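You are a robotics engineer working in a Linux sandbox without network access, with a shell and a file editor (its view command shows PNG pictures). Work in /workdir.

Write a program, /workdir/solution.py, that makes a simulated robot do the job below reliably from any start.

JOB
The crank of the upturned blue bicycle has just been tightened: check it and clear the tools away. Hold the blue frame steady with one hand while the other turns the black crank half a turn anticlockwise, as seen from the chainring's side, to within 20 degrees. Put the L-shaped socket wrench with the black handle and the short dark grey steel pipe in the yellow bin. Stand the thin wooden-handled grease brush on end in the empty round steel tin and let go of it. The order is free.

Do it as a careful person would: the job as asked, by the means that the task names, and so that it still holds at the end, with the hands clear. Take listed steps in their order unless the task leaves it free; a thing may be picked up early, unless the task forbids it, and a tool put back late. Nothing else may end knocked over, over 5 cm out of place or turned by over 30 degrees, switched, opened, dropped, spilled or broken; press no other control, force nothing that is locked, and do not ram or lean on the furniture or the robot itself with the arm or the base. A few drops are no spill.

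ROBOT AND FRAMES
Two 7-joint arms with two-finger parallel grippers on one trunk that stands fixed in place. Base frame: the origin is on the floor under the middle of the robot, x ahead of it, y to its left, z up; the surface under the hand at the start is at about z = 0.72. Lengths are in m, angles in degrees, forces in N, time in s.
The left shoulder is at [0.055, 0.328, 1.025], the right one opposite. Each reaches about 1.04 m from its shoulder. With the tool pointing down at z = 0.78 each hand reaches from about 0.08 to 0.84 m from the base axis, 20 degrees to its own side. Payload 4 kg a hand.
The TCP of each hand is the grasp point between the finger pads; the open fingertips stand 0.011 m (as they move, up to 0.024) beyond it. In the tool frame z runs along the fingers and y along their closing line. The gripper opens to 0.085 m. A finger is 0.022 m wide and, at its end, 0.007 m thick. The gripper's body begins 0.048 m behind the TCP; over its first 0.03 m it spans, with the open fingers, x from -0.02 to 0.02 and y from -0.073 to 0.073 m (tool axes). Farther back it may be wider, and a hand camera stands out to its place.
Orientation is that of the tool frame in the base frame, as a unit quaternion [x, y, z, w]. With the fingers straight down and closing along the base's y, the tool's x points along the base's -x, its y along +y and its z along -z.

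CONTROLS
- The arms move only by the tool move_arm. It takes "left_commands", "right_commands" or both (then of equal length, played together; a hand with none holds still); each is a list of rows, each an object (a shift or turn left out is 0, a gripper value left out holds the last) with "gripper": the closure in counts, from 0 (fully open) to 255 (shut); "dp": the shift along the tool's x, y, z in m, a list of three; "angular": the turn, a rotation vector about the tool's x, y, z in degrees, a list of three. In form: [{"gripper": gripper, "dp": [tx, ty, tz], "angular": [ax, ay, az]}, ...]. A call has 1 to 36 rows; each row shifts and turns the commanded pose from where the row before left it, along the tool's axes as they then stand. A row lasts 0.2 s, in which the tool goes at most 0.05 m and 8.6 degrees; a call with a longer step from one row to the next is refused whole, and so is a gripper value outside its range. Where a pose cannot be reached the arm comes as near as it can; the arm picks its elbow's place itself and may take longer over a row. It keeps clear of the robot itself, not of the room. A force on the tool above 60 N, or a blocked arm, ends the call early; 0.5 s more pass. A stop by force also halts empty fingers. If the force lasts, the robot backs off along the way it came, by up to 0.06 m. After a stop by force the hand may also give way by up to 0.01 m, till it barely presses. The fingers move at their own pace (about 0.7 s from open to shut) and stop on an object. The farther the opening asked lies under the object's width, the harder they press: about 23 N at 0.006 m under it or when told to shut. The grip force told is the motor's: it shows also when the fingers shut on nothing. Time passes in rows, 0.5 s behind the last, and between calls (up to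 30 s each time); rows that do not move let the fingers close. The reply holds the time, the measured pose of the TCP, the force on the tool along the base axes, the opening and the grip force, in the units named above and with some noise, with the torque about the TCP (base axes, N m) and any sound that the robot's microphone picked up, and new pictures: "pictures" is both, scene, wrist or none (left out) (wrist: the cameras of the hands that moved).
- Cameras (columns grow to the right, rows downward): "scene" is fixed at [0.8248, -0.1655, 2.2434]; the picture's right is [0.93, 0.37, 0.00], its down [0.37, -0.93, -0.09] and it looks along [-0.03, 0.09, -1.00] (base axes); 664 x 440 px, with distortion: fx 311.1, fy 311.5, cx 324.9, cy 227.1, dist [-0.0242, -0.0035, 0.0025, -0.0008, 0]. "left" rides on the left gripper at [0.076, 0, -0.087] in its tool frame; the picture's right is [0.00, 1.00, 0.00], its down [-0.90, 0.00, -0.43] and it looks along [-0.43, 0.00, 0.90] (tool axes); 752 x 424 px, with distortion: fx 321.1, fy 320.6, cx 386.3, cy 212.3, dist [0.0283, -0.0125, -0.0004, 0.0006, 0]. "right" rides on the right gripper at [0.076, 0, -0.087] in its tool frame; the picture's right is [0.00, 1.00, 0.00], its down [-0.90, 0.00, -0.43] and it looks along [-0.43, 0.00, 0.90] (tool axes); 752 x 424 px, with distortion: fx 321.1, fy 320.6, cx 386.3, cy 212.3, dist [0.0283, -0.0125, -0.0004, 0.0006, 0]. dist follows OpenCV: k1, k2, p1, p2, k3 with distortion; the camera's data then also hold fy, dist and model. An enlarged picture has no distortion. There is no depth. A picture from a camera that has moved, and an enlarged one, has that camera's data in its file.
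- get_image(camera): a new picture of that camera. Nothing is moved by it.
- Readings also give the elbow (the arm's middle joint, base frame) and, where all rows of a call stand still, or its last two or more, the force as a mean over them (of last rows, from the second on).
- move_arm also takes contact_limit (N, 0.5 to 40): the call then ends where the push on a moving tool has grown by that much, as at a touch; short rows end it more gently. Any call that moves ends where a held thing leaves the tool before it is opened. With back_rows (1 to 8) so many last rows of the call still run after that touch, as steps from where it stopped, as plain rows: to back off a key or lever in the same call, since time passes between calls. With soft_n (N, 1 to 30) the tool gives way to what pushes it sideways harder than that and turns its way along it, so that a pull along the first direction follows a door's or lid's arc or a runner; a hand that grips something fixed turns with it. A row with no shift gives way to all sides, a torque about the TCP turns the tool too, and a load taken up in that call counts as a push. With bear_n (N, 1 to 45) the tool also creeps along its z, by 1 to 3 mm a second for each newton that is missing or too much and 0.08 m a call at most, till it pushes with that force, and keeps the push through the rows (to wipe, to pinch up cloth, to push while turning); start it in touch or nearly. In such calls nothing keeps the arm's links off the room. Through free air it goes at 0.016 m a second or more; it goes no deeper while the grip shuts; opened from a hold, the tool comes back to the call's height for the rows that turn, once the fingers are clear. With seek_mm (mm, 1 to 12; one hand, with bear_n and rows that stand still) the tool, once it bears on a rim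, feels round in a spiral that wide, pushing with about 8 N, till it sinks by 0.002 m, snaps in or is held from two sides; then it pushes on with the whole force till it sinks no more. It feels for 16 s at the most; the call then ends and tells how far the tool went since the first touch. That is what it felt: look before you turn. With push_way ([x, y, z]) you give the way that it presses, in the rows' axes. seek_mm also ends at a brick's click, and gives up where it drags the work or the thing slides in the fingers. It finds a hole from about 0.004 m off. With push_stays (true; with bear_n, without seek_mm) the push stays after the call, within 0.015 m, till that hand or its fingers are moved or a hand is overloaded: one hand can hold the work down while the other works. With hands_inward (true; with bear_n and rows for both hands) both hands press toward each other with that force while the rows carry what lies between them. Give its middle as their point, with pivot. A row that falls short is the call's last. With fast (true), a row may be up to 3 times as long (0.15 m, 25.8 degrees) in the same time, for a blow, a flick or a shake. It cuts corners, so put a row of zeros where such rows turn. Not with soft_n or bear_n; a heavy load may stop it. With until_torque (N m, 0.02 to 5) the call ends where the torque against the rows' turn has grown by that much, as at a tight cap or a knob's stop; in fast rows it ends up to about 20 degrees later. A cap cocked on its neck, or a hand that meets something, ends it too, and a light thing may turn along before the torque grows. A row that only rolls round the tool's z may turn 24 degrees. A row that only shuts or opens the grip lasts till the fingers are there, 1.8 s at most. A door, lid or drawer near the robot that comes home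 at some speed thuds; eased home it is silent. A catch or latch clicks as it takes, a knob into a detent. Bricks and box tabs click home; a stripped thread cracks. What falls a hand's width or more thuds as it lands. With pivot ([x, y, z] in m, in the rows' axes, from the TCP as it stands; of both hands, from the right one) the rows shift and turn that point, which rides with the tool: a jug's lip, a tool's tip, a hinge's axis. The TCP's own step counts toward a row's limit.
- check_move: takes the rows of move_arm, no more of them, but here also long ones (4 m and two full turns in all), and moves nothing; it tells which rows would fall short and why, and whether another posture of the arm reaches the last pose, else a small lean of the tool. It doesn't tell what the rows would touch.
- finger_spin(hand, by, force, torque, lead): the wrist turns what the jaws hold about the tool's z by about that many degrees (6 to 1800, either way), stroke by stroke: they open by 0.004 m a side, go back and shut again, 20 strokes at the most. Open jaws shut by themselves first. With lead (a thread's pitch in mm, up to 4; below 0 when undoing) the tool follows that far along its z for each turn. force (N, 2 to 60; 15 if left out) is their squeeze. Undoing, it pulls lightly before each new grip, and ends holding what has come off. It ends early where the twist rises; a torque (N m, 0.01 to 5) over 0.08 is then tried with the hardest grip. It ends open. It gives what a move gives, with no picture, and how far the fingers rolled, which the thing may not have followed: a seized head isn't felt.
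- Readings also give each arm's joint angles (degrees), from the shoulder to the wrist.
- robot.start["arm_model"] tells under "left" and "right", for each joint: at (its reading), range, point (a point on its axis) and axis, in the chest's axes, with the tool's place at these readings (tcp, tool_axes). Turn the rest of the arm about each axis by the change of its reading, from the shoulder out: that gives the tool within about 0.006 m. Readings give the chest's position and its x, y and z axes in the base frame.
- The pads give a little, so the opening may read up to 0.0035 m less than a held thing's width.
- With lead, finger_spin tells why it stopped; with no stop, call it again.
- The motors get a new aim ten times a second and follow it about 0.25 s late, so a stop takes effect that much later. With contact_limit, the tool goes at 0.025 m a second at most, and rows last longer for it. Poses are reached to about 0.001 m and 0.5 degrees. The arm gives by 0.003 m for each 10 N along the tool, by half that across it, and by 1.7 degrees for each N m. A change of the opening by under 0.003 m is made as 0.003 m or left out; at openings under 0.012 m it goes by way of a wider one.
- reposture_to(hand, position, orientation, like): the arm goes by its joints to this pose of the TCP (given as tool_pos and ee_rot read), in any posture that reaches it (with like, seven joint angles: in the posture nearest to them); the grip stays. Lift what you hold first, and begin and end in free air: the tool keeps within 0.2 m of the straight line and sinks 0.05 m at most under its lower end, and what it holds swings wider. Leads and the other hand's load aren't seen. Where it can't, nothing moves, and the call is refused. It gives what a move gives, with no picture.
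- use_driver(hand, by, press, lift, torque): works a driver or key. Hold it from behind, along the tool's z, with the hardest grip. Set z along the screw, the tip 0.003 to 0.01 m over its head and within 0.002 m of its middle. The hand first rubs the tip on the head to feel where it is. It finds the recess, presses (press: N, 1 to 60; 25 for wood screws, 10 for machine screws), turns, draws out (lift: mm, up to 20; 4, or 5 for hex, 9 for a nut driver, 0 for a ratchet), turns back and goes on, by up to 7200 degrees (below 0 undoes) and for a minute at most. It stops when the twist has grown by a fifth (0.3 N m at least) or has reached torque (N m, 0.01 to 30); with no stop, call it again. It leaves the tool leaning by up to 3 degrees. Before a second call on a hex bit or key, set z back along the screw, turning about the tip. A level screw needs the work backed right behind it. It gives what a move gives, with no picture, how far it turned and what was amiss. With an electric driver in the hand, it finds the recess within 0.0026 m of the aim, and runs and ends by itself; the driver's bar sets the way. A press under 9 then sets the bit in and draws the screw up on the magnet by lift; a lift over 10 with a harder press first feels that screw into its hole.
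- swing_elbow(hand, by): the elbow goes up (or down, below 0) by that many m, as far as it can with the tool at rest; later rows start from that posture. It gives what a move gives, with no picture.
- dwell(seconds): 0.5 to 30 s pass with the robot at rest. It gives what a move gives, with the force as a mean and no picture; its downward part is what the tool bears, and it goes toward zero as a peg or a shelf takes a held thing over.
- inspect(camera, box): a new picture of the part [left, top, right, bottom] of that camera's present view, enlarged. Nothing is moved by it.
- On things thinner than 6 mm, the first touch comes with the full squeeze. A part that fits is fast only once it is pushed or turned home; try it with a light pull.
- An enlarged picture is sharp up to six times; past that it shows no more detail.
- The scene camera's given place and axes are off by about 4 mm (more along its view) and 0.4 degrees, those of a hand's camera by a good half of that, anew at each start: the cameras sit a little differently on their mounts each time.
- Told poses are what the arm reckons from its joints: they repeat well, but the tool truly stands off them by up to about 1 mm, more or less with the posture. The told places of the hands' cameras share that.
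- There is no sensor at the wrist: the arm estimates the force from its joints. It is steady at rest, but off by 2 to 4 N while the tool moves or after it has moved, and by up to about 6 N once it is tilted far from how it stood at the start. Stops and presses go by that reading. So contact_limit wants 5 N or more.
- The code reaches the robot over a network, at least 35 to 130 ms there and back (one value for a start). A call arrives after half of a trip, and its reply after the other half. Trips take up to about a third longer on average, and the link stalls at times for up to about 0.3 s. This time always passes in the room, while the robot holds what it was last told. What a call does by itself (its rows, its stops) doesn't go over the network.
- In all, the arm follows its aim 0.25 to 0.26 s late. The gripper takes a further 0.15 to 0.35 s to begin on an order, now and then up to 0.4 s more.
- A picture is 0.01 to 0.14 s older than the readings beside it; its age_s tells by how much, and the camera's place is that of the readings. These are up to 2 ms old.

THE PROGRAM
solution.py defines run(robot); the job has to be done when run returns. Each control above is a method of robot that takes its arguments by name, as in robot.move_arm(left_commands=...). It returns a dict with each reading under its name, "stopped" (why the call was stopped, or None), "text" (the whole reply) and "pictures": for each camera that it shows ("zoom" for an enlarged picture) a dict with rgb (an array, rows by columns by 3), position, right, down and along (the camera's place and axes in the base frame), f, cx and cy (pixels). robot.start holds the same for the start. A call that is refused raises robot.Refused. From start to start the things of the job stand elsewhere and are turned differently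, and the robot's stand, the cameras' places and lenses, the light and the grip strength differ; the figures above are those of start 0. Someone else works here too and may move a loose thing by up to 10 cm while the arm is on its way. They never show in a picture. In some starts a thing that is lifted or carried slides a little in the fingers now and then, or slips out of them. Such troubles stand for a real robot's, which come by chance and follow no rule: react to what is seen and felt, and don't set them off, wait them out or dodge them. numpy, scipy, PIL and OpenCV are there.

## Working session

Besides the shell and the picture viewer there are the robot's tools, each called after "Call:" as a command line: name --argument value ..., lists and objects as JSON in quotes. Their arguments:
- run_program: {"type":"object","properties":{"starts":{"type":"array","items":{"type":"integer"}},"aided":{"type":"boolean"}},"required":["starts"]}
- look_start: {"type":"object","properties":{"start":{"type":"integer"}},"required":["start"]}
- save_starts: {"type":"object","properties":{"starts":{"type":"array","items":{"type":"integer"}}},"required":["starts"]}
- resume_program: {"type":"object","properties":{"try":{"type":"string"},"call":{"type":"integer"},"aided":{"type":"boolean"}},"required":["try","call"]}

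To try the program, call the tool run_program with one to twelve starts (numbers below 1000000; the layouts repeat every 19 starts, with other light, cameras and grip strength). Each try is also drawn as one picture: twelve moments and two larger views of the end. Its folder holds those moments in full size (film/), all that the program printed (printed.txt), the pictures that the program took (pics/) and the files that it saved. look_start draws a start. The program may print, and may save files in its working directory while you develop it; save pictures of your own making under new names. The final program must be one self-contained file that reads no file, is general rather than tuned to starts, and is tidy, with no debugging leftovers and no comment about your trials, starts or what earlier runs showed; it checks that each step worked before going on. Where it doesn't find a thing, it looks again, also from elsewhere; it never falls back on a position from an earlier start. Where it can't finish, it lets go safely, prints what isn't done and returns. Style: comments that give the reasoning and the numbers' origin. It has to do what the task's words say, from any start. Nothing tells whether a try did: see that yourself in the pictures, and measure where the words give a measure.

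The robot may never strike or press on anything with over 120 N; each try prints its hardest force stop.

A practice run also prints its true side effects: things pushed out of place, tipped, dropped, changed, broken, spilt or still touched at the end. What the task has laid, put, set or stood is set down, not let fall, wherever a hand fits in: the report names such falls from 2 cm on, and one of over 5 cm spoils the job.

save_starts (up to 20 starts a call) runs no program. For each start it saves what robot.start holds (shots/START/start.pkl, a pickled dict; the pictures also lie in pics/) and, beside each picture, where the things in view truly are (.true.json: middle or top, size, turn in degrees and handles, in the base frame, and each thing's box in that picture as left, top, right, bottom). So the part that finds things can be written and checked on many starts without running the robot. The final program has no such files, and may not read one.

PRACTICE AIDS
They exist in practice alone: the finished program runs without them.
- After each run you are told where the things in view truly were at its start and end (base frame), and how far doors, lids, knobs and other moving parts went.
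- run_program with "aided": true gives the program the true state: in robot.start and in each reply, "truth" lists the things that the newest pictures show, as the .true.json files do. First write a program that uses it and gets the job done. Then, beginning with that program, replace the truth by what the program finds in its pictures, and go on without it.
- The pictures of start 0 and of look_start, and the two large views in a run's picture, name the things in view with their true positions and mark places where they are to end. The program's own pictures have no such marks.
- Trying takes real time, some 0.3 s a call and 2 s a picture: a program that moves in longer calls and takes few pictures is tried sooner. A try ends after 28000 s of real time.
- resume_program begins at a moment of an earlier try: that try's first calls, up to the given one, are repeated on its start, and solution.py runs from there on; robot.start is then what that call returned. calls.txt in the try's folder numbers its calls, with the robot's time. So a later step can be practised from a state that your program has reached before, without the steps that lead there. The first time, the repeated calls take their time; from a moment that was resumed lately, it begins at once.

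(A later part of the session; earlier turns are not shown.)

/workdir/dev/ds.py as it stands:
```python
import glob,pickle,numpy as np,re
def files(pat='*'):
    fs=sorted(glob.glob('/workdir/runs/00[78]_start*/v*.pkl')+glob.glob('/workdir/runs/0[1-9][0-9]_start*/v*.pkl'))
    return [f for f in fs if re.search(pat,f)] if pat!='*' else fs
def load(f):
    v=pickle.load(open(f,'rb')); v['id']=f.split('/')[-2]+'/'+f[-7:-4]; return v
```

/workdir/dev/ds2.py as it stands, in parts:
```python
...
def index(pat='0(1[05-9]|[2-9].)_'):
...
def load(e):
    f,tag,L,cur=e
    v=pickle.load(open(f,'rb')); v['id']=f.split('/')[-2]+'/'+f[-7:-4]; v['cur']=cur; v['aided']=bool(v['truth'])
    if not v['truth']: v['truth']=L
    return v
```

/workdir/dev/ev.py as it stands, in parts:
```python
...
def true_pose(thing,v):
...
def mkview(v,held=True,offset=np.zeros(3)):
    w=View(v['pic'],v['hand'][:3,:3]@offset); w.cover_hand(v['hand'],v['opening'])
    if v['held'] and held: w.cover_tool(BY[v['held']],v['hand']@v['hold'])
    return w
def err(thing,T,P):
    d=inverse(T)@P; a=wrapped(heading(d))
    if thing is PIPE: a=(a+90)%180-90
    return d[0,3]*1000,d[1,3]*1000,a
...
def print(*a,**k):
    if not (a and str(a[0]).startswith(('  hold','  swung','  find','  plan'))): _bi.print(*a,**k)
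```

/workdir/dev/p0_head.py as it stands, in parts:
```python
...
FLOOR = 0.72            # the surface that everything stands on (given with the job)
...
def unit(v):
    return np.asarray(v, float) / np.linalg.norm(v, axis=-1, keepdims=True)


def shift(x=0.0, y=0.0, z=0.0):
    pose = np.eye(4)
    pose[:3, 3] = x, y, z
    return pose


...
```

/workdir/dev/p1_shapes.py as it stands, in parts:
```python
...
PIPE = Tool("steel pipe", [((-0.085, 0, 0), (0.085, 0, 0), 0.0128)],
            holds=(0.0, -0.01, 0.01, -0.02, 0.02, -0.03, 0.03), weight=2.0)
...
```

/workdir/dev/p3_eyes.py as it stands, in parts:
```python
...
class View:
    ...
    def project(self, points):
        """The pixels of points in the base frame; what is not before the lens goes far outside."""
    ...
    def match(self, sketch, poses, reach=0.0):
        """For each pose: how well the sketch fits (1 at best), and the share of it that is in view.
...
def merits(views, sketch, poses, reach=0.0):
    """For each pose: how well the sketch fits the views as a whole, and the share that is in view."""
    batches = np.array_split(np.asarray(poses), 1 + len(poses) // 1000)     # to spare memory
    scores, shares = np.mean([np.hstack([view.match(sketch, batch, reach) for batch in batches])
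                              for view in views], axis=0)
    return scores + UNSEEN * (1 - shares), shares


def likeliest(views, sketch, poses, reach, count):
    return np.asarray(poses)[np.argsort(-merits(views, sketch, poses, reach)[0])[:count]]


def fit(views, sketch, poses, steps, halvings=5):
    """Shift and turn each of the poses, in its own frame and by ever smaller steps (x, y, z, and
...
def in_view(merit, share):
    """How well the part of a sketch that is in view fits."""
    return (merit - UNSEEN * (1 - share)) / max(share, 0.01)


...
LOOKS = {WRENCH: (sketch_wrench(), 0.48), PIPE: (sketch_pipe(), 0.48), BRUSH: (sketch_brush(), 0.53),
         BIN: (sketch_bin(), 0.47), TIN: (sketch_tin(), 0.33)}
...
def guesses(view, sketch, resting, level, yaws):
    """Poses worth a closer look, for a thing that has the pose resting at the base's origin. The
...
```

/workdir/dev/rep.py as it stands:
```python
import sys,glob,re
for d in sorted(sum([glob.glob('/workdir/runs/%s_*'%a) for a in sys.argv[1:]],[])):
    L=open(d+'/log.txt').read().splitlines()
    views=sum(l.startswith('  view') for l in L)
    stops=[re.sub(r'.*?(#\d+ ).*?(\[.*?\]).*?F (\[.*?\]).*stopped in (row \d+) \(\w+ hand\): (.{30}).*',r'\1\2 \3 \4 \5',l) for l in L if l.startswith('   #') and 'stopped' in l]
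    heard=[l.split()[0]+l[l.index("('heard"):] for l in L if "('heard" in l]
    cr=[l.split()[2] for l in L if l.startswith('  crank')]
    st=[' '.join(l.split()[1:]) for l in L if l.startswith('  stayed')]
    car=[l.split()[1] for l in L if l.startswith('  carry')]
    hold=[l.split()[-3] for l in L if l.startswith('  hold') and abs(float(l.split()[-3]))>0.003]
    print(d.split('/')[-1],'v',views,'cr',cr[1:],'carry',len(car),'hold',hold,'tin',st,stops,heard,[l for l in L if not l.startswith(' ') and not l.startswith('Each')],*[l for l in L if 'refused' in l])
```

```bash
cd /workdir/dev; cat p2_arm.py shim.py ev.py
```

```text
# ---------------------------------------------------------------- arms

class Chain:
    """The kinematics of one arm, for whole batches of postures (joint angles in radians)."""

    # First guesses: elbow up or swung to either side, wrist bent either way, hand at three rolls.
    SEEDS = np.radians([(15 + swing, 35, swing, 85, 0, bend, roll) for swing in (0, -55, 55)
                        for bend in (55, -45) for roll in (0, -110, 110)])

    def __init__(self, start, side):
        model = start["arm_model"][side]
        chest = shift(*start["chest position"])
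        chest[:3, :3] = np.transpose(start["chest axes"])
        self.zero = np.radians(model["at"])
        self.low, self.high = np.radians(model["range"]).T
        self.points = placed(chest, model["point"])
        self.axes = unit(np.array(model["axis"]) @ chest[:3, :3].T)
        self.tool = chest @ aimed(model["tcp"], model["tool_axes"][2], model["tool_axes"][1])
        self.skew = np.array([np.cross(np.eye(3), axis) for axis in self.axes])

    def forward(self, q):
        """The tool's poses, and a point on each joint's axis with that axis."""
        rot, offset = np.tile(np.eye(3), (len(q), 1, 1)), np.zeros((len(q), 3))
        points, axes = np.empty((2, len(q), 7, 3))
        for j, skew in enumerate(self.skew):
            points[:, j], axes[:, j] = rot @ self.points[j] + offset, rot @ self.axes[j]
            angle = (q[:, j] - self.zero[j])[:, None, None]
            rot = rot @ (np.eye(3) + np.sin(angle) * skew + (1 - np.cos(angle)) * (skew @ skew))
            offset = points[:, j] - rot @ self.points[j]
        motion = np.tile(np.eye(4), (len(q), 1, 1))
        motion[:, :3, :3], motion[:, :3, 3] = rot, offset
        return motion @ self.tool, points, axes

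    def solve(self, goals, q, rounds=20):
        """Damped least squares from q to the goals: the postures, and which of them got there."""
        lever = 0.3                     # m for each radian: about the hand's length
        for _ in range(rounds):
            tool, points, axes = self.forward(q)
            swing = Rotation.from_matrix(goals[..., :3, :3] @ tool[:, :3, :3].transpose(0, 2, 1))
            error = np.hstack([goals[..., :3, 3] - tool[:, :3, 3], lever * swing.as_rotvec()])
            rates = np.concatenate([np.cross(axes, tool[:, None, :3, 3] - points), lever * axes], 2)
            normal = rates.transpose(0, 2, 1) @ rates + 1e-4 * np.eye(6)
            step = (rates @ np.linalg.solve(normal, error[..., None]))[..., 0]
            step *= 0.5 / np.maximum(np.abs(step).max(1, keepdims=True), 0.5)
            q = np.clip(q + step, self.low + 0.15, self.high - 0.15)    # 9 degrees of reserve
        return q, np.linalg.norm(error, axis=1) < 1e-3

    def strain(self, q):
        """How awkward postures are: 0 is easy; about 1 is a joint at its limit or a straight wrist,
        which cannot turn every way. An elbow that sinks toward the floor's things is ruled out."""
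        room = np.degrees(np.minimum(q - self.low, self.high - q))
        elbow = self.forward(q)[1][:, 3, 2]
        straight_wrist = np.clip(1 - np.degrees(np.abs(q[:, 5])) / 30, 0, 1)
        return (1.5 * (np.clip(1 - room / 45, 0, 1) ** 2).sum(1) + 1.5 * straight_wrist ** 2
                + 0.1 * (q[:, [2, 4]] ** 2).sum(1) + np.where(elbow < FLOOR + 0.28, np.inf, 0))

    def postures(self, paths, now=None):
        """For paths of equally many poses, each pose near the one before it: the posture to begin
        each path with, and the worst strain along it (infinite if it is out of reach). Given the
        posture that the arm has now, those near it are preferred."""
        paths = np.asarray(paths)
        seeds = self.SEEDS if now is None else np.vstack([self.SEEDS, now])
        goals = np.repeat(paths, len(seeds), axis=0)
        first, reached = self.solve(goals[:, 0], np.tile(seeds, (len(paths), 1)))
        q, worst = first, self.strain(first)
        for k in range(1, paths.shape[1]):
            before = q
            q, there = self.solve(goals[:, k], q, 7)
            reached &= there & (np.abs(q - before).max(1) < 1.0)    # no flip of the wrist
            worst = np.maximum(worst, self.strain(q))
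        if now is not None:
            worst += 0.15 * np.abs(first - now).sum(1)
        worst = np.where(reached, worst, np.inf).reshape(len(paths), -1)
        best = worst.argmin(1)
        return first.reshape(len(paths), -1, 7)[np.arange(len(paths)), best], worst.min(1)


class Lost(Trouble):
    """What the hand held has left its fingers."""

    def __init__(self, tool, place):
        super().__init__(f"the {tool} left the fingers")
        self.tool, self.place = tool, place


class Arm:
    """One arm with its gripper, moved by poses in the base frame."""

    OPEN = 0.085

    def __init__(self, robot, side):
        self.robot, self.side = robot, side
        self.outward = 1 if side == "left" else -1
        self.chain = Chain(robot.start, side)
        self.held = self.hold = None    # the tool in the fingers, and its pose in the hand
        self.reading = robot.start
        self.aim = self.pose            # rows count from the pose last commanded
        self.tallest = BIN_TOP          # the highest thing on the floor that it has to cross
        self.offset = camera_offset(robot.start["pictures"][side], self.pose)

    @property
    def pose(self):
        pose = shift(*self.reading[self.side + "_tool_pos"])
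        pose[:3, :3] = Rotation.from_quat(self.reading[self.side + "_ee_rot"]).as_matrix()
        return pose

    @property
    def joints(self):
        return np.radians(self.reading[self.side + "_joint angles"])

    @property
    def opening(self):
        return self.reading[self.side + "_opening"]

    def at(self, pose, distance=0.004, angle=2.0):
        off, turned = apart(self.pose, pose)
        return off < distance and turned < angle

    def _feel_load(self):
        """Fingers that have lost their load shut on nothing."""
        if self.held and self.opening < self.held.radius:
            tool, self.held = self.held, None
            raise Lost(tool, self.pose @ self.hold)

    def _send(self, rows, aim, **options):
        """Play rows that end at aim. After a stop the robot goes on from where the hand stands."""
        try:
            self.reading = self.robot.move_arm(**{self.side + "_commands": rows}, **options)
        except self.robot.Refused as refusal:
            raise Trouble(f"a move was refused ({refusal})") from refusal
        self.aim = self.pose if self.reading["stopped"] else aim
        self._feel_load()
        return self.reading["stopped"]

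    def move(self, way, step=0.04, angle=7.5, **options):
        """Go in straight lines through the poses of way. Returns why it stopped early, or None."""
        poses = [self.aim]
        for goal in way:
            poses += between(poses[-1], goal, step, angle)
        for first in range(0, len(poses) - 1, 36):                  # 36 rows to a call
            part = poses[first:first + 37]
            rows = [{"dp": (inverse(a) @ b)[:3, 3].tolist(), "angular": twist(a, b).tolist()}
                    for a, b in zip(part, part[1:])]
            if stopped := self._send(rows, part[-1], **options):
                return stopped
        if not self.at(self.aim, 0.002, 1.0):                       # an outstretched arm lags
            if stopped := self._send([{}, {}], self.aim):
                return stopped
        if not self.at(self.aim, 0.003, 1.5):                       # it fell short, or gave way
            self.aim = self.pose
        return None

    def go(self, way, **options):
        """Move where nothing should be met, and make sure of arriving."""
        stopped = self.move(way, **options)
        if not stopped and not self.at(way[-1], 0.003, 1.5):
            stopped = self.move(way[-1:], **options)
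        if stopped or not self.at(way[-1]):
            raise Trouble(f"the {self.side} hand did not get to its place ({stopped or 'out of reach'})")

    def grip(self, opening):
        """Set the opening (0.335 mm to a count); 0 presses with the whole force."""
        if opening and abs(opening - self.opening) < 0.002:
            return
        before = self.pose
        self._send([{"gripper": int(np.clip(round(255 - opening / 0.000335), 0, 255))}], self.aim)
        if not self.at(before, 0.0015):     # closing fingers draw the hand onto a fixed thing
            self.aim = self.pose

    def look(self):
        """A new picture from this hand's camera. It also shows how the load lies in the fingers."""
        picture = self.robot.get_image(camera=self.side)["pictures"][self.side]
        view = View(picture, self.pose[:3, :3] @ self.offset)
        view.cover_hand(self.pose, self.opening)
        if self.held:
            self.hold = find_hold(self.held, view, self.pose, self.hold)
            view.cover_tool(self.held, self.pose @ self.hold)
        return view

    def reposture(self, pose, q):
        """Go to pose by the joints, into posture q. Returns whether the robot found a way."""
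        try:
            self.reading = self.robot.reposture_to(
                hand=self.side, position=pose[:3, 3].tolist(), like=np.degrees(q).tolist(),
                orientation=Rotation.from_matrix(pose[:3, :3]).as_quat().tolist())
        except self.robot.Refused:
            return False
        arrived = not self.reading["stopped"] and self.at(pose, 0.01, 4)
        self.aim = pose if arrived else self.pose
        self._feel_load()
        return arrived

    def raised(self, pose, q, level):
        """The pose lifted to level, and drawn in as far as an outstretched arm needs for that."""
        rise = max(level - pose[2, 3], 0)
        inward = unit((self.chain.points[1] - pose[:3, 3]) * (1, 1, 0))
        poses = np.array([shift(*rise * (Z + share * inward)) @ pose for share in (0, 0.25, 0.5, 0.8)])
        postures, reached = self.chain.solve(poses, np.tile(q, (len(poses), 1)))
        easy = reached & (postures[:, 3] > min(q[3], np.radians(25)) - 0.02)    # elbow still bent
        return poses[easy.argmax()]

    def rise(self, level, step):
        """Go up to level, if the hand is lower."""
        if self.aim[2, 3] < level - 0.002:
            self.go([self.raised(self.aim, self.joints, level)], step=step)

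    def travel(self, goal, q=None):
        """Cross over everything on the floor to goal, and arrive in the posture q.

        The TCP goes straight, but the hand turns as it would if all joints ran evenly to q: that
        picks the way round that keeps the last joint off its limit.
        """
        if q is None:
            (q,), (strain,) = self.chain.postures([[goal]], self.joints)
            if np.isinf(strain):
                raise Trouble(f"a place is out of the {self.side} arm's reach")
        # A move by the joints may sag by 0.05 m; a load may tip a little further than it was seen.
        level, step = FLOOR + self.tallest + 0.1, 0.04
        if self.held:
            load = placed(np.array([self.aim, goal]) @ self.hold, self.held.balls[:, :3])
            hanging = ([[self.aim[2, 3]], [goal[2, 3]]] - load[..., 2]).max()
            level, step = FLOOR + self.tallest + 0.05 + max(hanging, 0.035), 0.03
        self.rise(level, step)
        end = self.raised(goal, q, level)
        change = np.degrees(np.abs(q - self.joints).max())
        count = 1 + int(change / (25 if self.held else 60))
        postures = np.linspace(self.joints, q, count + 1)[1:]
        way = self.chain.forward(postures)[0]
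        way[:, :3, 3] = np.linspace(self.aim[:3, 3], end[:3, 3], count + 1)[1:]
        way[-1] = end
        postures = self.chain.solve(way, postures)[0]
        if self.held or change < 45:
            # Rows are smooth, but the robot places the elbow itself; where that has strayed far
            # from the plan, it is put right at the end.
            stopped = self.move(way, step)
            if stopped:
                raise Trouble(f"the {self.side} hand was stopped on its way ({stopped})")
            if not self.at(end, 0.02, 5) or np.degrees(np.abs(self.joints - postures[-1]).max()) > 50:
                self.reposture(end, postures[-1])
        else:
            # Hops by the joints, short enough to stay near the straight line.
            for pose, posture in zip(way, postures):
                self.reposture(pose, posture)
        if not np.allclose(self.aim, goal, atol=1e-4):
            self.go([goal], step=step)

import builtins as _b, pickle as _p, sys as _s, time as _t
_log=open('log.txt','w',buffering=1)
def print(*a):
    _b.print(*a,file=_log)
    if not str(a[0]).startswith(' '): _b.print(*a)
class Wrap:
    def __init__(s,r): s.r=r; s.start=r.start; s.Refused=r.Refused; s.n=0; s.v=0; s.last=r.start
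    def __getattr__(s,name):
        def f(**kw):
            try: L=getattr(s.r,name)(**kw)
            except s.r.Refused as e:
                print('   #refused',name,e); raise
            s.n+=1
            if name=='get_image':
                s.v+=1; fr=_s._getframe(1); arm=fr.f_locals['self']; fr=fr.f_back; tag=fr.f_code.co_name+'<'+fr.f_back.f_code.co_name
                _p.dump(dict(pic=L['pictures'][arm.side],truth={t['name']:t for t in L.get('truth',[])},hand=arm.pose,opening=arm.opening,side=arm.side,tag=tag,held=str(arm.held) if arm.held else None,hold=arm.hold,offset=arm.offset),open('v%03d.pkl'%s.v,'wb'))
                print('  view',s.v,tag,'cpu %.0f'%_t.process_time())
            if 'time_s' in L and 'left_tool_pos' in L:
                s.last=L
                h=kw.get('hand') or ('left' if 'left_commands' in kw else 'right')
                rows=kw.get(h+'_commands',[])
                print('   #%d t=%.0f %s %s n=%d%s'%(s.n,L['time_s'],name[:4],h[0],len(rows),' cl' if 'contact_limit' in kw else ''),L[h+'_tool_pos'],'q',' '.join('%d'%round(a) for a in L[h+'_joint angles']),'F',L[h+'_force'],'o',L[h+'_opening'],L[h+'_grip_force'],L['stopped'] or '',*[(k,L[k]) for k in L if 'sound' in k or 'short' in k or 'hear' in k])
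            return L
        return f
def wrap(r): return Wrap(r)
import sys,time,pickle
exec(''.join(open('/workdir/dev/'+f).read() for f in ('p0_head.py','p1_shapes.py','p3_eyes.py')))
import ds
from dv import save
cv2.setNumThreads(1)
NAMES={WRENCH:'socket wrench',PIPE:'steel pipe',BRUSH:'grease brush',BIN:'spares bin',TIN:'open tin'}
BY={v:k for k,v in NAMES.items()}
def true_pose(thing,v):
    t=v['truth'].get(NAMES[thing])
    if not t: return None
    def P(z): return shift(*t['centre'][:2],z)@turn(Z,t['yaw'])
    if isinstance(thing,Tool) and t['foot_top_z'][1]>0.7205+2*thing.radius+0.002: return 'up'
    if thing is WRENCH: return P(FLOOR+WRENCH.radius)@turn(Z,180)@shift(0,-0.0345)
    if thing is PIPE: return P(FLOOR+PIPE.radius)
    if thing is BRUSH: return P(FLOOR+0.0065)
    if thing==BIN: return P(FLOOR)@turn(Z,-90)
    return shift(*t['centre'][:2],FLOOR)
def mkview(v,held=True,offset=np.zeros(3)):
    w=View(v['pic'],v['hand'][:3,:3]@offset); w.cover_hand(v['hand'],v['opening'])
    if v['held'] and held: w.cover_tool(BY[v['held']],v['hand']@v['hold'])
    return w
def err(thing,T,P):
    d=inverse(T)@P; a=wrapped(heading(d))
    if thing is PIPE: a=(a+90)%180-90
    return d[0,3]*1000,d[1,3]*1000,a
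def draw(w,sketch,P,im=None,col=(0,255,0)):
    if im is None: im=(w.picture['rgb']*(0.5+0.5*w.free[...,None])).astype(np.uint8)
    u=w.project(sketch.spots(P[None],w.eye))[0,::2]
    for (x,y),k in zip(u,sketch.kinds):
        if k[0] and abs(x)<2000 and abs(y)<2000: cv2.circle(im,(int(round(x)),int(round(y))),1,col,-1)
    return im
OFFS=pickle.load(open('/workdir/dev/offs.pkl','rb'))
def off(v): return OFFS[int(v['id'].split('start')[1].split('/')[0]),v['side']]
def cview(v,held=True): return mkview(v,held,off(v))
def pmap(f,xs):
    import multiprocessing as mp
    with mp.Pool(2) as p: return p.map(f,xs,chunksize=4)
def true_bike(v):
    for n in (3,4,1,2,6):
        u=ds.load('/workdir/runs/'+v['id'][:-3]+'v%03d.pkl'%n)
        if 'crank' in u['truth']: return shift(*u['truth']['crank']['pivot'])@turn(Z,-80)
def true_angle(v): return 26+v['truth']['crank']['now']
SKETCHES={k:v[0] for k,v in LOOKS.items()}
def sc_of(m,sh): return (m-UNSEEN*(1-sh))/max(sh,0.01)
import builtins as _bi
def print(*a,**k):
    if not (a and str(a[0]).startswith(('  hold','  swung','  find','  plan'))): _bi.print(*a,**k)
```

```bash
cd /workdir/dev; cat e23.py | head -40; echo ------; cat e27.py | head -50; echo -----; cat ds2.py; cat e18.py | head -60; ls /workdir/runs | tail -30
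```

```text
from ev import *
import ds2
print_=print
find.__globals__['print']=lambda *a:None
TH=PIPE; sk=LOOKS[TH][0]
ims=[]
for e in ds2.index('022_start1003')[:36]:
    v=ds2.load(e); T=true_pose(TH,v); w=mkview(v,True,v['offset'])
    if w.match(sk,T[None])[1][0]<0.5 or unit(w.eye-T[:3,3])[2]<0.6: continue
    P,m,s=fit([w],sk,[T@shift(y=a) for a in (0,-.004,.004)],np.array((0.002,0.002,0,0,0,1.5)),4)
    w.match(sk,P[None]); mk=w.marks[0]; sn=w.seen[0]
    print_(v['id'],v['tag'][:8],round(float(in_view(m,s)),2),round(float(s),2),np.round(err(TH,T,P),1),[round(float((mk*sn)[sk.part==k].sum()/max(sn[sk.part==k].sum(),1e-6)),2) for k in range(sk.part.max()+1)])
    c=w.project(T[None,:3,3][None])[0,0]; x0=int(np.clip(c[0]-75,0,752-150)); y0=int(np.clip(c[1]-110,0,424-220))
    ims.append(cv2.resize(np.ascontiguousarray(v['pic']['rgb'][y0:y0+220,x0:x0+150,::-1]),None,fx=2.5,fy=2.5,interpolation=cv2.INTER_CUBIC))
while len(ims)%4: ims.append(ims[0]*0)
cv2.imwrite('/workdir/v/show.png',np.vstack([np.hstack(ims[i:i+4]) for i in range(0,len(ims),4)]))
------
from ev import *
import ds2
print_=print
find.__globals__['print']=lambda *a:None
R=pickle.load(open('/tmp/e24.pkl','rb'))
I={e[0].split('/')[-2]+'/'+e[0][-7:-4]:e for e in ds2.index()}
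F=[i for m,i in sorted([(r[4][0],r[0]) for r in R if r[2]=='steel tin' and r[4] and r[4][1]>0.7],reverse=True)[:30]]
T=[r[0] for r in R if r[2]=='steel tin' and r[3] and r[3][1]>0.75]+[i for i,e in I.items() if e[1].startswith(('look_down<stand','look_down<<gen','tin_has')) and i[:3]>='017' and not i.startswith(('022_start1003/149','022_start1004/027'))]
def mk(w,k,radii,o):
    red=np.array((0,0,0,k,-k,0))
    return Sketch((3, EDGE, line(circle(TIN_TOP * Z, TIN_RADIUS - 0.001))),(2, EDGE, line(circle(TIN_FLOOR * Z, TIN_RADIUS - 0.0015))),
      (-w, red, [p for r in radii for p in radial(TIN_TOP*Z,r,o)]))
V={'a':mk(2.5,2,(0.041,),0.03),'b':mk(2.5,2,(0.041,),0.052),'c':mk(3,2,(0.0415,),0.033),'d':mk(3,2,(0.04,0.043),0.052)}
def one(a):
    kind,i=a
    v=ds2.load(I[i]); w=mkview(v,True,v['offset']); Tp=true_pose(TIN,v); out={}
    if kind=='F': w.cover(placed(Tp,np.vstack([circle(0*Z,0.046),circle(TIN_TOP*Z,0.046)])))
    for n,sk in V.items():
        if kind=='F':
            LOOKS[TIN]=(sk,0.36); find.dbg=[]; find(TIN,w,None); out[n]=float(find.dbg[0][1]) if find.dbg and find.dbg[0][2]>0.7 else 0
        else:
            P,m,s=fit([w],sk,[Tp@shift(y=a) for a in (0,-.004,.004)],np.array((0.002,0.002,0,0,0,0)),4); out[n]=float(in_view(m,s)) if s>0.5 else 9; out[n+'s']=float(s)
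    return kind,i,I[i][1],out
if __name__=='__main__':
    O=pmap(one,[('F',i) for i in F]+[('T',i) for i in T])
    for n in V:
        print_(n,'F',sorted([round(o[3][n],2) for o in O if o[0]=='F'],reverse=True)[:6])
        for tag in sorted({o[2] for o in O if o[0]=='T'}):
            g=sorted([(round(o[3][n],2),o[1][2:]) for o in O if o[0]=='T' and o[2]==tag]); print_('    ',tag,len(g),g[:3],g[len(g)//2][0],np.percentile([o[3][n+'s'] for o in O if o[0]=='T' and o[2]==tag],[5,50]).round(2))
-----
# views with truth: aided truth where there is some, else the layout's start truth for things not yet touched
import glob,pickle,json,re,os,numpy as np
def layout(n):
    d=json.load(open(f'/workdir/shots/{n%19}/pics/000_scene.true.json'))
    return {t['name']:t for t in (d['things'] if 'things' in d else next(v for v in d.values() if isinstance(v,list)))}
def index(pat='0(1[05-9]|[2-9].)_'):
    out=[]
    for run in sorted(glob.glob('/workdir/runs/0*_start*')):
        if not re.search(pat,run) or not os.path.exists(run+'/log.txt'): continue
        n=int(run.split('start')[1]); L=layout(n); touched=set()
        cur=None
        for ln in open(run+'/log.txt'):
            m=re.match(r'  plan (socket wrench|steel pipe|grease brush)',ln)
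            if m: cur=m.group(1)
            m=re.match(r'  view (\d+) (\S+)',ln)
            if m:
                if m.group(2).startswith('take'): touched.add(cur)
                out.append((run+'/v%03d.pkl'%int(m.group(1)),m.group(2),{k:t for k,t in L.items() if k not in touched},cur))
    return out
def load(e):
    f,tag,L,cur=e
    v=pickle.load(open(f,'rb')); v['id']=f.split('/')[-2]+'/'+f[-7:-4]; v['cur']=cur; v['aided']=bool(v['truth'])
    if not v['truth']: v['truth']=L
    return v
from ev import *
import ds2,builtins
print_=print
def print(*a): pass
find.__globals__['print']=print
TH={'w':WRENCH,'p':PIPE,'b':BRUSH,'B':BIN,'t':TIN}[sys.argv[1]]
def one(e):
    v=ds2.load(e); T=true_pose(TH,v); o=v.get('offset'); w=mkview(v,True,o if o is not None and np.any(o) else off(v))
    if v['tag'].startswith('watch') and v['cur']!=str(TH): return []
    isT=isinstance(T,np.ndarray); sk=LOOKS[TH][0]; rng=np.random.default_rng(1)
    vis=w.match(sk,T[None])[1][0] if isT and unit(w.eye-T[:3,3])[2]>0.65 else 0
    near=T@shift(*rng.normal(0,0.003,2))@turn(Z,rng.normal(0,1.5)) if vis>0.2 else None
    find.dbg=[]; find(TH,w,near); out=[]
    for kind,(P,m,sh) in zip(('all','near'),find.dbg):
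        e=err(TH,T,P) if isT else (99,99,99); ok=np.hypot(e[0],e[1])<14 and (abs(e[2])<6 or TH==TIN) and P[2,2]>0
        out.append((v['id'],v['tag'],kind,in_view(m,sh),sh,vis,ok,np.round(e,1),P[:2,3].round(2).tolist()))
    return out
if __name__=='__main__':
    tags=('look_down<search','watch<take') if len(sys.argv)<3 else sys.argv[2:]
    E=[e for e in ds2.index() if e[1].startswith(tuple(tags)) and NAMES[TH] in e[2]]
    R=sum(pmap(one,E),[]); f=lambda x:round(float(x),2)
    A=[r for r in R if r[2]=='all' and r[4]>0.85]
    T=sorted([r for r in A if r[6]],key=lambda r:r[3]); F=sorted([r for r in A if not r[6]],key=lambda r:-r[3])
    print_('true',len(T),[(r[0],f(r[3])) for r in T[:5]]); print_('false',len(F),[(r[0],f(r[3]),r[8]) for r in F[:6]])
    print_('missed',[(r[0],f(r[3]),r[7]) for r in R if r[2]=='all' and r[5]>0.97 and not r[6]])
    for tag in sorted({r[1] for r in R}):
        g=[r for r in R if r[1]==tag and r[2]=='near' and r[5]>(0.8 if tag.startswith('look') else 0)]
        if not g: continue
        e=np.abs([r[7] for r in g]); print_(tag,len(g),'sc',np.percentile([r[3] for r in g],[0,5,50]).round(2),'e95',np.percentile(e,95,axis=0).round(1),'max',e.max(0),[g[k][0] for k in e.argmax(0)])
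019_start54
019_start61
020_start67
020_start76
020_start81
020_start88
020_start95
021_start67
021_start76
021_start81
021_start88
022_start1000
022_start1001
022_start1002
022_start1003
022_start1004
022_start1005
023_start1003
023_start1006
023_start1007
023_start1008
023_start1009
023_start1010
024_start1010
025_start1003
025_start1004
025_start1007
025_start1009
025_start34
025_start67
```

```bash
cd /workdir/dev; cat > e32.py <<'E'
from ev import *
import ds2
TH=PIPE; sk=LOOKS[TH][0]
ims=[]
for e in ds2.index('023_start1003')[:40]:
    v=ds2.load(e); T=true_pose(TH,v)
    if not isinstance(T,np.ndarray): continue
    w=mkview(v,True,v['offset'])
    if w.match(sk,T[None])[1][0]<0.5 or unit(w.eye-T[:3,3])[2]<0.6: continue
    P,m,s=fit([w],sk,[T@shift(y=a) for a in (0,-.004,.004)],np.array((0.002,0.002,0,0,0,1.5)),4)
    w.match(sk,P[None]); mk=w.marks[0]; sn=w.seen[0]
    print(v['id'],v['tag'][:8],round(float(in_view(m,s)),2),round(float(s),2),np.round(err(TH,T,P),1),[round(float((mk*sn)[sk.part==k].sum()/max(sn[sk.part==k].sum(),1e-6)),2) for k in range(sk.part.max()+1)], round(np.linalg.norm(w.eye-T[:3,3]),2))
    c=w.project(T[None,:3,3][None])[0,0]; x0=int(np.clip(c[0]-75,0,752-150)); y0=int(np.clip(c[1]-110,0,424-220))
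    ims.append(cv2.resize(np.ascontiguousarray(v['pic']['rgb'][y0:y0+220,x0:x0+150,::-1]),None,fx=2.2,fy=2.2,interpolation=cv2.INTER_CUBIC))
while len(ims)%4: ims.append(ims[0]*0)
cv2.imwrite('/workdir/v/show.png',np.vstack([np.hstack(ims[i:i+4]) for i in range(0,len(ims),4)]))
E
python3 e32.py | tail -20; cd ..; python3 dev/rep.py 023 | cut -c1-400 | head -40
```

```text
023_start1003/002 find_bik 0.45 0.6 [-1.5  2.7 -0.6] [0.28, 0.84, 0.32, 0.77, 0.32, 0.0] 0.75
023_start1003/009 look_dow 0.44 1.0 [-1.7  1.  -0.4] [0.4, 0.33, 0.33, 0.93, 0.47, 0.01] 0.41
023_start1003/010 look_dow 0.34 0.71 [-1.1  0.1 -0.4] [0.33, 0.49, 0.03, 0.21, 0.47, 0.07] 0.54
023_start1003/011 look_dow 0.56 0.84 [-1.   1.3 -0.2] [0.55, 0.33, 0.26, 0.93, 0.51, 0.06] 0.27
023_start1003/012 look_dow 0.49 1.0 [-1.   1.3 -0.4] [0.51, 0.42, 0.19, 0.93, 0.51, 0.04] 0.27
023_start1003/018 look_dow 0.65 0.57 [-0.  -0.2  0. ] [0.51, 0.66, 0.78, 0.98, 0.63, 0.0] 0.4
023_start1003/021 look_dow 0.58 0.76 [-1.  -1.3 -0.9] [0.37, 0.83, 0.44, 0.86, 0.64, 0.01] 0.39
023_start1003/022 look_dow 0.58 0.6 [-1.7  1.8  0.2] [0.53, 0.56, 0.33, 0.97, 0.54, 0.0] 0.34
023_start1003/023 look_dow 0.77 0.64 [-0.2  0.  -0.2] [0.76, 0.49, 0.75, 0.98, 0.73, 0.02] 0.37
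023_start1003/026 watch<ta 0.66 0.79 [-1.1  1.  -0.4] [0.56, 0.58, 0.38, 0.97, 0.53, 0.0] 0.28
023_start1003/034 look_dow 0.48 1.0 [-1.2  1.5 -0.6] [0.45, 0.36, 0.44, 0.89, 0.5, 0.0] 0.41
023_start1003/035 look_dow 0.34 0.78 [-0.7  4.  -2.4] [0.15, 0.5, -0.01, 0.73, 0.58, 0.08] 0.52
023_start1003 v 144 cr ['0.5'] carry 13 hold ['-0.005'] tin [] ['#114 [0.7619, -0.1541, 0.7525] [0.6, 0.6, 0.1] row 2 the force on the tool changed ', '#317 [0.3933, 0.3294, 0.7603] [0.9, 1.1, -1.0] row 4 the force on the tool changed ', '#352 [0.4602, -0.0426, 0.7471] [-0.8, -2.2, 0.2] row 2 the force on the tool changed ', '#372 [0.4628, -0.0403, 0.9052] [-0.7, 1.2, -2.0] row 4 the held thing le
023_start1006 v 31 cr ['0.5'] carry 5 hold [] tin ['0.04 0.0015'] ['#100 [0.2912, 0.2341, 0.7647] [-1.8, -1.1, -2.3] row 4 the force on the tool changed '] [] []    #refused reposture_to it found no way there; nothing moved    #refused reposture_to it found no way there; nothing moved
023_start1007 v 29 cr ['1.0'] carry 4 hold [] tin ['0.09 0.0065'] ['#102 [0.3928, 0.406, 0.7744] [-0.5, -0.8, -0.7] row 4 the force on the tool changed '] [] []    #refused reposture_to it found no way there; nothing moved    #refused reposture_to it found no way there; nothing moved
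023_start1008 v 89 cr ['0.0'] carry 12 hold [] tin [] ['#90 [0.7898, -0.1872, 0.7523] [-0.8, 0.8, 2.4] row 2 the force on the tool changed ', '#107 [0.7881, -0.1882, 0.7509] [-0.9, 0.4, 1.3] row 2 the force on the tool changed ', '#122 [0.794, -0.1848, 0.7528] [-0.5, 1.1, 1.3] row 2 the force on the tool changed ', '#150 [0.4436, 0.046, 0.7458] [-1.3, 0.5, -1.0] row 2 the force on the tool changed
023_start1009 v 29 cr ['-0.5'] carry 4 hold [] tin ['0.18 0.0065'] ['#101 [0.3639, 0.3545, 0.7673] [0.8, 0.2, -1.7] row 4 the force on the tool changed '] [] []    #refused reposture_to it found no way there; nothing moved    #refused reposture_to it found no way there; nothing moved    #refused reposture_to it found no way there; nothing moved
023_start1010 v 77 cr ['-1.5'] carry 8 hold ['-0.014', '0.005'] tin [] ['#98 [0.3374, 0.2874, 0.7767] [0.2, -0.4, -4.6] row 4 the force on the tool changed ', '#121 [0.4068, -0.1585, 0.9336] [0.1, 2.2, -0.1] row 13 the held thing left the tool; ', '#164 [0.3864, -0.0159, 0.7476] [-1.5, 0.2, 0.5] row 2 the force on the tool changed ', '#182 [0.3871, -0.0151, 0.788] [-0.5, 1.7, -2.0] row 4 the held 
```

View /workdir/v/show.png

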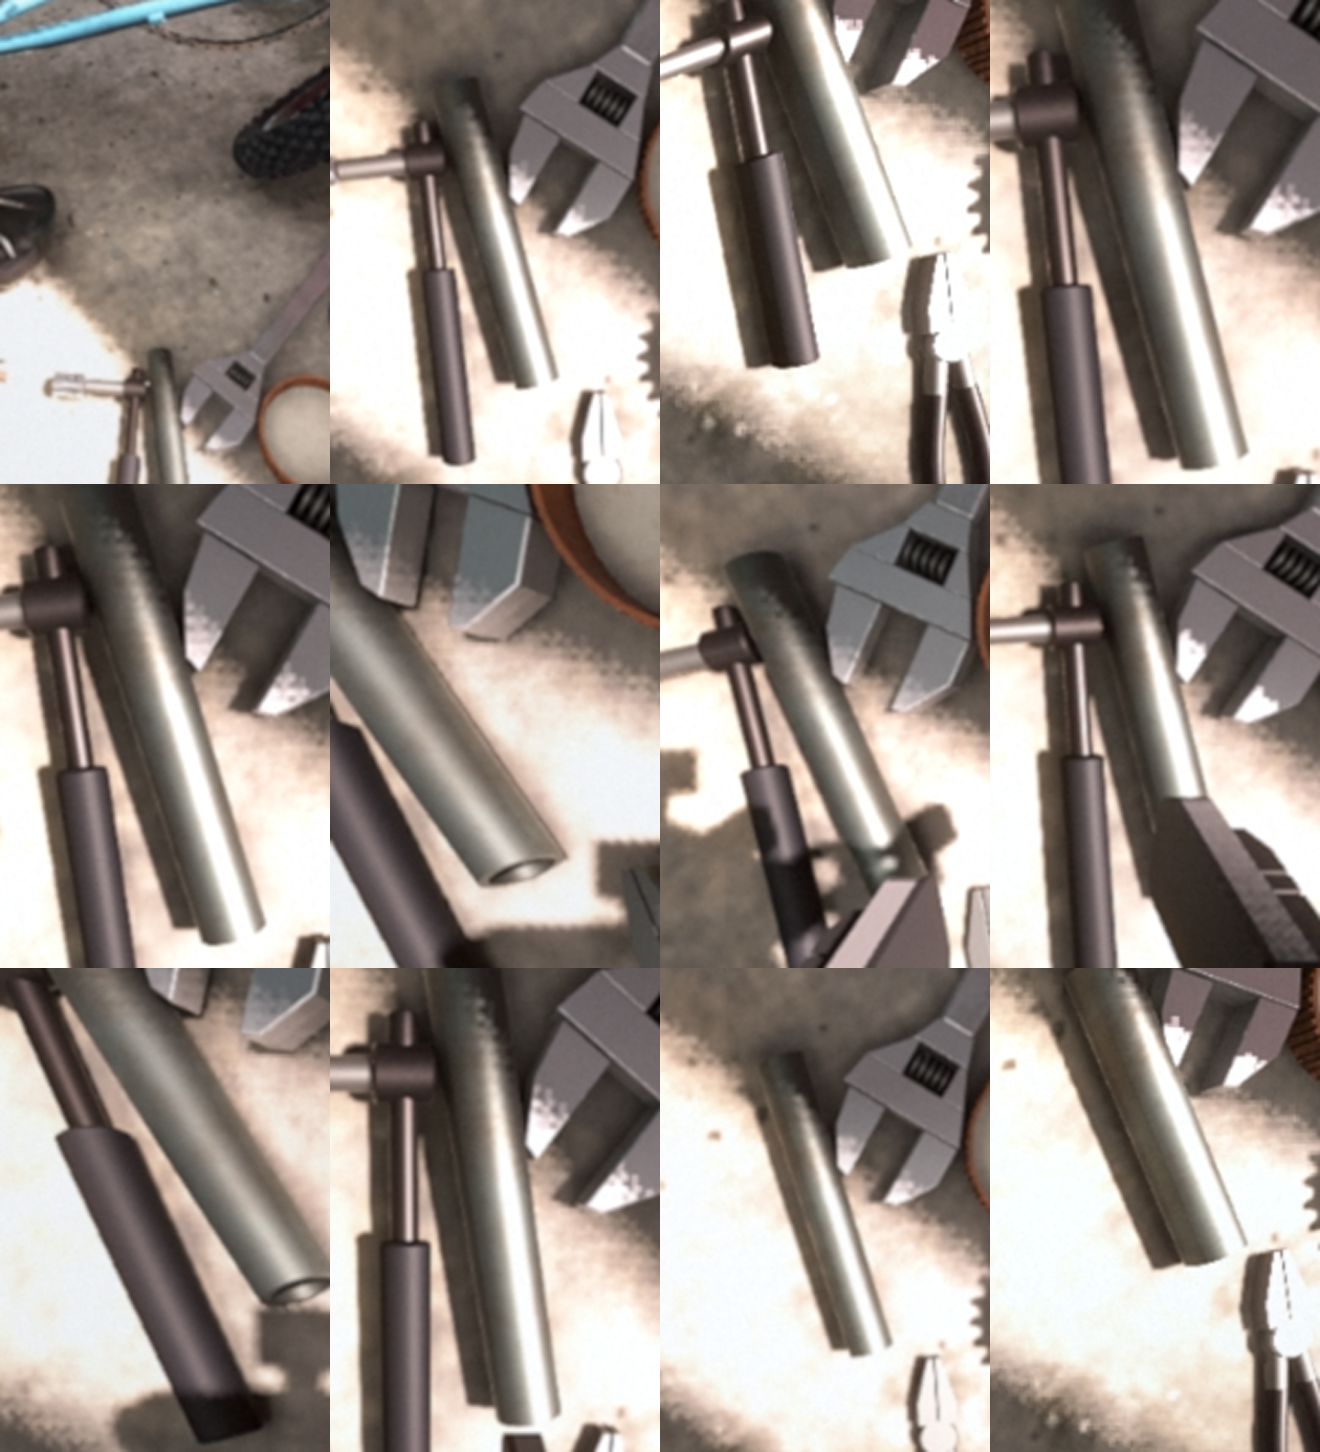

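```bash
cd /workdir; for s in 1003 1008 1010; do echo == $s; cat runs/023_start$s/printed.txt | cut -c1-150 | uniq -c; done; grep -n "find steel pipe" runs/023_start1003/log.txt | cut -c1-150 | head -50
```

```text
== 1003
      2 Looking again: the steel pipe is nowhere to be seen.
      1 Looking again: a place is out of the right arm's reach.
      1 Looking again: the grease brush left the fingers.
      2 Looking again: a place is out of the right arm's reach.
      1 Looking again: the grease brush left the fingers.
      5 Looking again: a place is out of the right arm's reach.
      1 Not done: standing the brush in the tin.
== 1008
      3 Looking again: the fingers met something beside the steel pipe.
      3 Looking again: a place is out of the right arm's reach.
      1 Looking again: the grease brush is no longer where it was.
      6 Looking again: a place is out of the right arm's reach.
      1 Not done: standing the brush in the tin.
== 1010
      1 Looking again: the grease brush left the fingers.
      1 Looking again: a place is out of the right arm's reach.
      2 Looking again: the grease brush left the fingers.
      1 Looking again: a place is out of the right arm's reach.
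      2 Looking again: the grease brush left the fingers.
      1 Looking again: a place is out of the right arm's reach.
      1 Looking again: the grease brush left the fingers.
      1 Looking again: the brush met something over the tin's floor.
      1 Not done: standing the brush in the tin.
55:  find steel pipe | [0.6081, -0.2585] 12 0.43 0.38
63:  find steel pipe | [0.5615, 0.3289] 75 0.46 0.56
67:  find steel pipe | [0.7989, -0.1842] 23 0.44 1.00
72:  find steel pipe | [0.7511, -0.1672] 14 0.36 0.94
78:  find steel pipe | [0.6982, -0.4176] 144 0.42 0.59
83:  find steel pipe | [0.7112, -0.464] 145 0.51 0.43
87:  find steel pipe | [0.3834, 0.3758] 4 0.47 0.51
90:  find steel pipe | [0.542, 0.339] 94 0.47 0.71
93:  find steel pipe | [0.7246, -0.6268] 46 0.50 0.54
96:  find steel pipe | [0.4525, -0.0826] 90 0.33 0.80
100:  find steel pipe | [0.5793, -0.3719] 27 0.39 0.30
105:  find steel pipe | [0.7969, -0.1838] 23 0.65 0.57
110:  find steel pipe | [0.4298, 0.4192] 3 0.36 0.83
113:  find steel pipe | [0.5422, 0.3378] 93 0.40 1.00
117:  find steel pipe | [0.7976, -0.1825] 22 0.58 0.76
121:  find steel pipe | [0.7992, -0.1851] 23 0.58 0.60
125:  find steel pipe | [0.7973, -0.184] 23 0.77 0.64
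130:  find steel pipe | [0.5693, -0.368] 3 0.46 0.67
135:  find steel pipe | [0.613, -0.2756] 11 0.45 0.78
179:  find steel pipe | [0.6385, 0.5901] 17 0.39 0.83
185:  find steel pipe | [0.6114, -0.2712] 12 0.39 0.72
188:  find steel pipe | [0.7577, 0.2899] 165 0.58 0.42
192:  find steel pipe | [0.4562, 0.2427] 3 0.36 0.83
196:  find steel pipe | [0.5543, 0.336] 94 0.39 0.79
202:  find steel pipe | [0.3862, 0.2334] 3 0.39 0.76
205:  find steel pipe | [0.2165, -0.0622] 91 0.72 0.37
208:  find steel pipe | [0.6599, -0.8197] -176 0.44 0.64
211:  find steel pipe | [0.453, -0.0833] 91 0.34 0.76
215:  find steel pipe | [0.3137, 0.1667] 172 0.51 0.13
221:  find steel pipe | [0.6233, -0.6148] 146 0.37 0.62
226:  find steel pipe | [0.4177, 0.3655] 6 0.43 0.98
229:  find steel pipe | [0.3233, 0.3447] 93 0.40 1.00
233:  find steel pipe | [0.7972, -0.1852] 23 0.65 0.72
237:  find steel pipe | [0.8061, -0.1827] 23 0.46 0.78
241:  find steel pipe | [0.7206, -0.47] 144 0.53 0.47
246:  find steel pipe | [0.7971, -0.1828] 25 0.47 0.47
254:  find steel pipe | [0.4171, 0.3667] 6 0.36 1.00
259:  find steel pipe | [0.6121, -0.3636] 4 0.44 0.46
262:  find steel pipe | [0.466, 0.2238] 4 0.43 0.57
266:  find steel pipe | [0.6378, 0.5917] 14 0.38 0.59
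272:  find steel pipe | [0.7027, -0.4621] 146 0.42 0.45
276:  find steel pipe | [0.3796, 0.3752] 4 0.48 0.18
279:  find steel pipe | [0.2143, 0.2607] 91 0.62 0.30
282:  find steel pipe | [0.7022, -0.4603] 145 0.50 0.45
285:  find steel pipe | [0.4531, -0.7886] 162 0.52 0.18
289:  find steel pipe | [0.5576, -0.2935] 9 0.43 0.47
294:  find steel pipe | [0.6177, -0.2753] 9 0.48 0.59
299:  find steel pipe | [0.3152, 0.3083] 93 0.39 1.00
302:  find steel pipe | [0.2138, -0.1413] 90 0.64 0.31
306:  find steel pipe | [0.9447, -0.2707] 152 0.40 0.48
```

```bash
cd /workdir/dev; cat > e33.py <<'E'
from ev import *
import ds2
TH=PIPE; sk=LOOKS[TH][0]
for e in ds2.index('023_start1003')[:40]:
    v=ds2.load(e); T=true_pose(TH,v)
    if v['id'][-3:] not in ('009','011','012','034'): continue
    w=mkview(v,True,v['offset'])
    resting=shift(z=FLOOR+TH.radius)
    poses=np.array(guesses(w,sk,resting,0,range(0,180,5)))
    er=np.array([err(TH,T,p) for p in poses])
    close=(np.abs(er[:,0])<15)&(np.abs(er[:,1])<8)&(np.abs(er[:,2])<6)
    for reach in (0.004,0.002,0):
        m,s=merits([w],sk,poses,reach)
        rank=np.argsort(np.argsort(-m))
        print(v['id'],reach,len(poses),close.sum(),[(int(rank[k]),round(float(m[k]),2),er[k].round().tolist()) for k in np.flatnonzero(close)][:5],'top',m.max().round(2), 'true',merits([w],sk,[T@shift(-0.001,0.0013)],reach)[0].round(2))
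    P,m,s=fit([w],sk,likeliest([w],sk,poses,0.004,24),np.array((0.004,0.004,0,0,0,3)))
    print('   fit',np.round(err(TH,T,P)),m,s)
    if close.any():
        P,m,s=fit([w],sk,poses[close],np.array((0.004,0.004,0,0,0,3)))
        print('   fit close',np.round(err(TH,T,P)),m,s)
E
python3 e33.py | cut -c1-260 | tail -24
```

```text
023_start1003/009 0.004 1440 2 [(42, 0.24, [-0.0, 7.0, -3.0]), (21, 0.26, [-3.0, 8.0, 2.0])] top 0.3 true [0.4]
023_start1003/009 0.002 1440 2 [(78, 0.19, [-0.0, 7.0, -3.0]), (81, 0.19, [-3.0, 8.0, 2.0])] top 0.28 true [0.4]
023_start1003/009 0 1440 2 [(113, 0.17, [-0.0, 7.0, -3.0]), (134, 0.16, [-3.0, 8.0, 2.0])] top 0.28 true [0.42]
   fit [-2.  1. -0.] 0.4424990500617335 1.0
   fit close [-2.  1. -0.] 0.4424990500617335 1.0
023_start1003/011 0.004 1440 0 [] top 0.32 true [0.48]
023_start1003/011 0.002 1440 0 [] top 0.3 true [0.47]
023_start1003/011 0 1440 0 [] top 0.3 true [0.51]
   fit [182. 176. -59.] 0.3680442310161537 0.5851679313406456
023_start1003/012 0.004 1440 1 [(273, 0.17, [5.0, -6.0, -3.0])] top 0.34 true [0.45]
023_start1003/012 0.002 1440 1 [(405, 0.12, [5.0, -6.0, -3.0])] top 0.3 true [0.44]
023_start1003/012 0 1440 1 [(460, 0.11, [5.0, -6.0, -3.0])] top 0.29 true [0.46]
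   fit [188. 224. -58.] 0.38912252058025815 0.43371212121212116
   fit close [-1.  1. -0.] 0.4933786998038095 1.0
023_start1003/034 0.004 1440 2 [(487, 0.11, [2.0, -8.0, 2.0]), (286, 0.14, [-12.0, -7.0, 2.0])] top 0.31 true [0.4]
023_start1003/034 0.002 1440 2 [(781, 0.06, [2.0, -8.0, 2.0]), (519, 0.09, [-12.0, -7.0, 2.0])] top 0.29 true [0.43]
023_start1003/034 0 1440 2 [(1042, 0.03, [2.0, -8.0, 2.0]), (800, 0.05, [-12.0, -7.0, 2.0])] top 0.29 true [0.46]
   fit [-149. -452.  -38.] 0.41768174205873926 0.4178592566287879
   fit close [-1.  2. -1.] 0.4849869929271922 1.0
```

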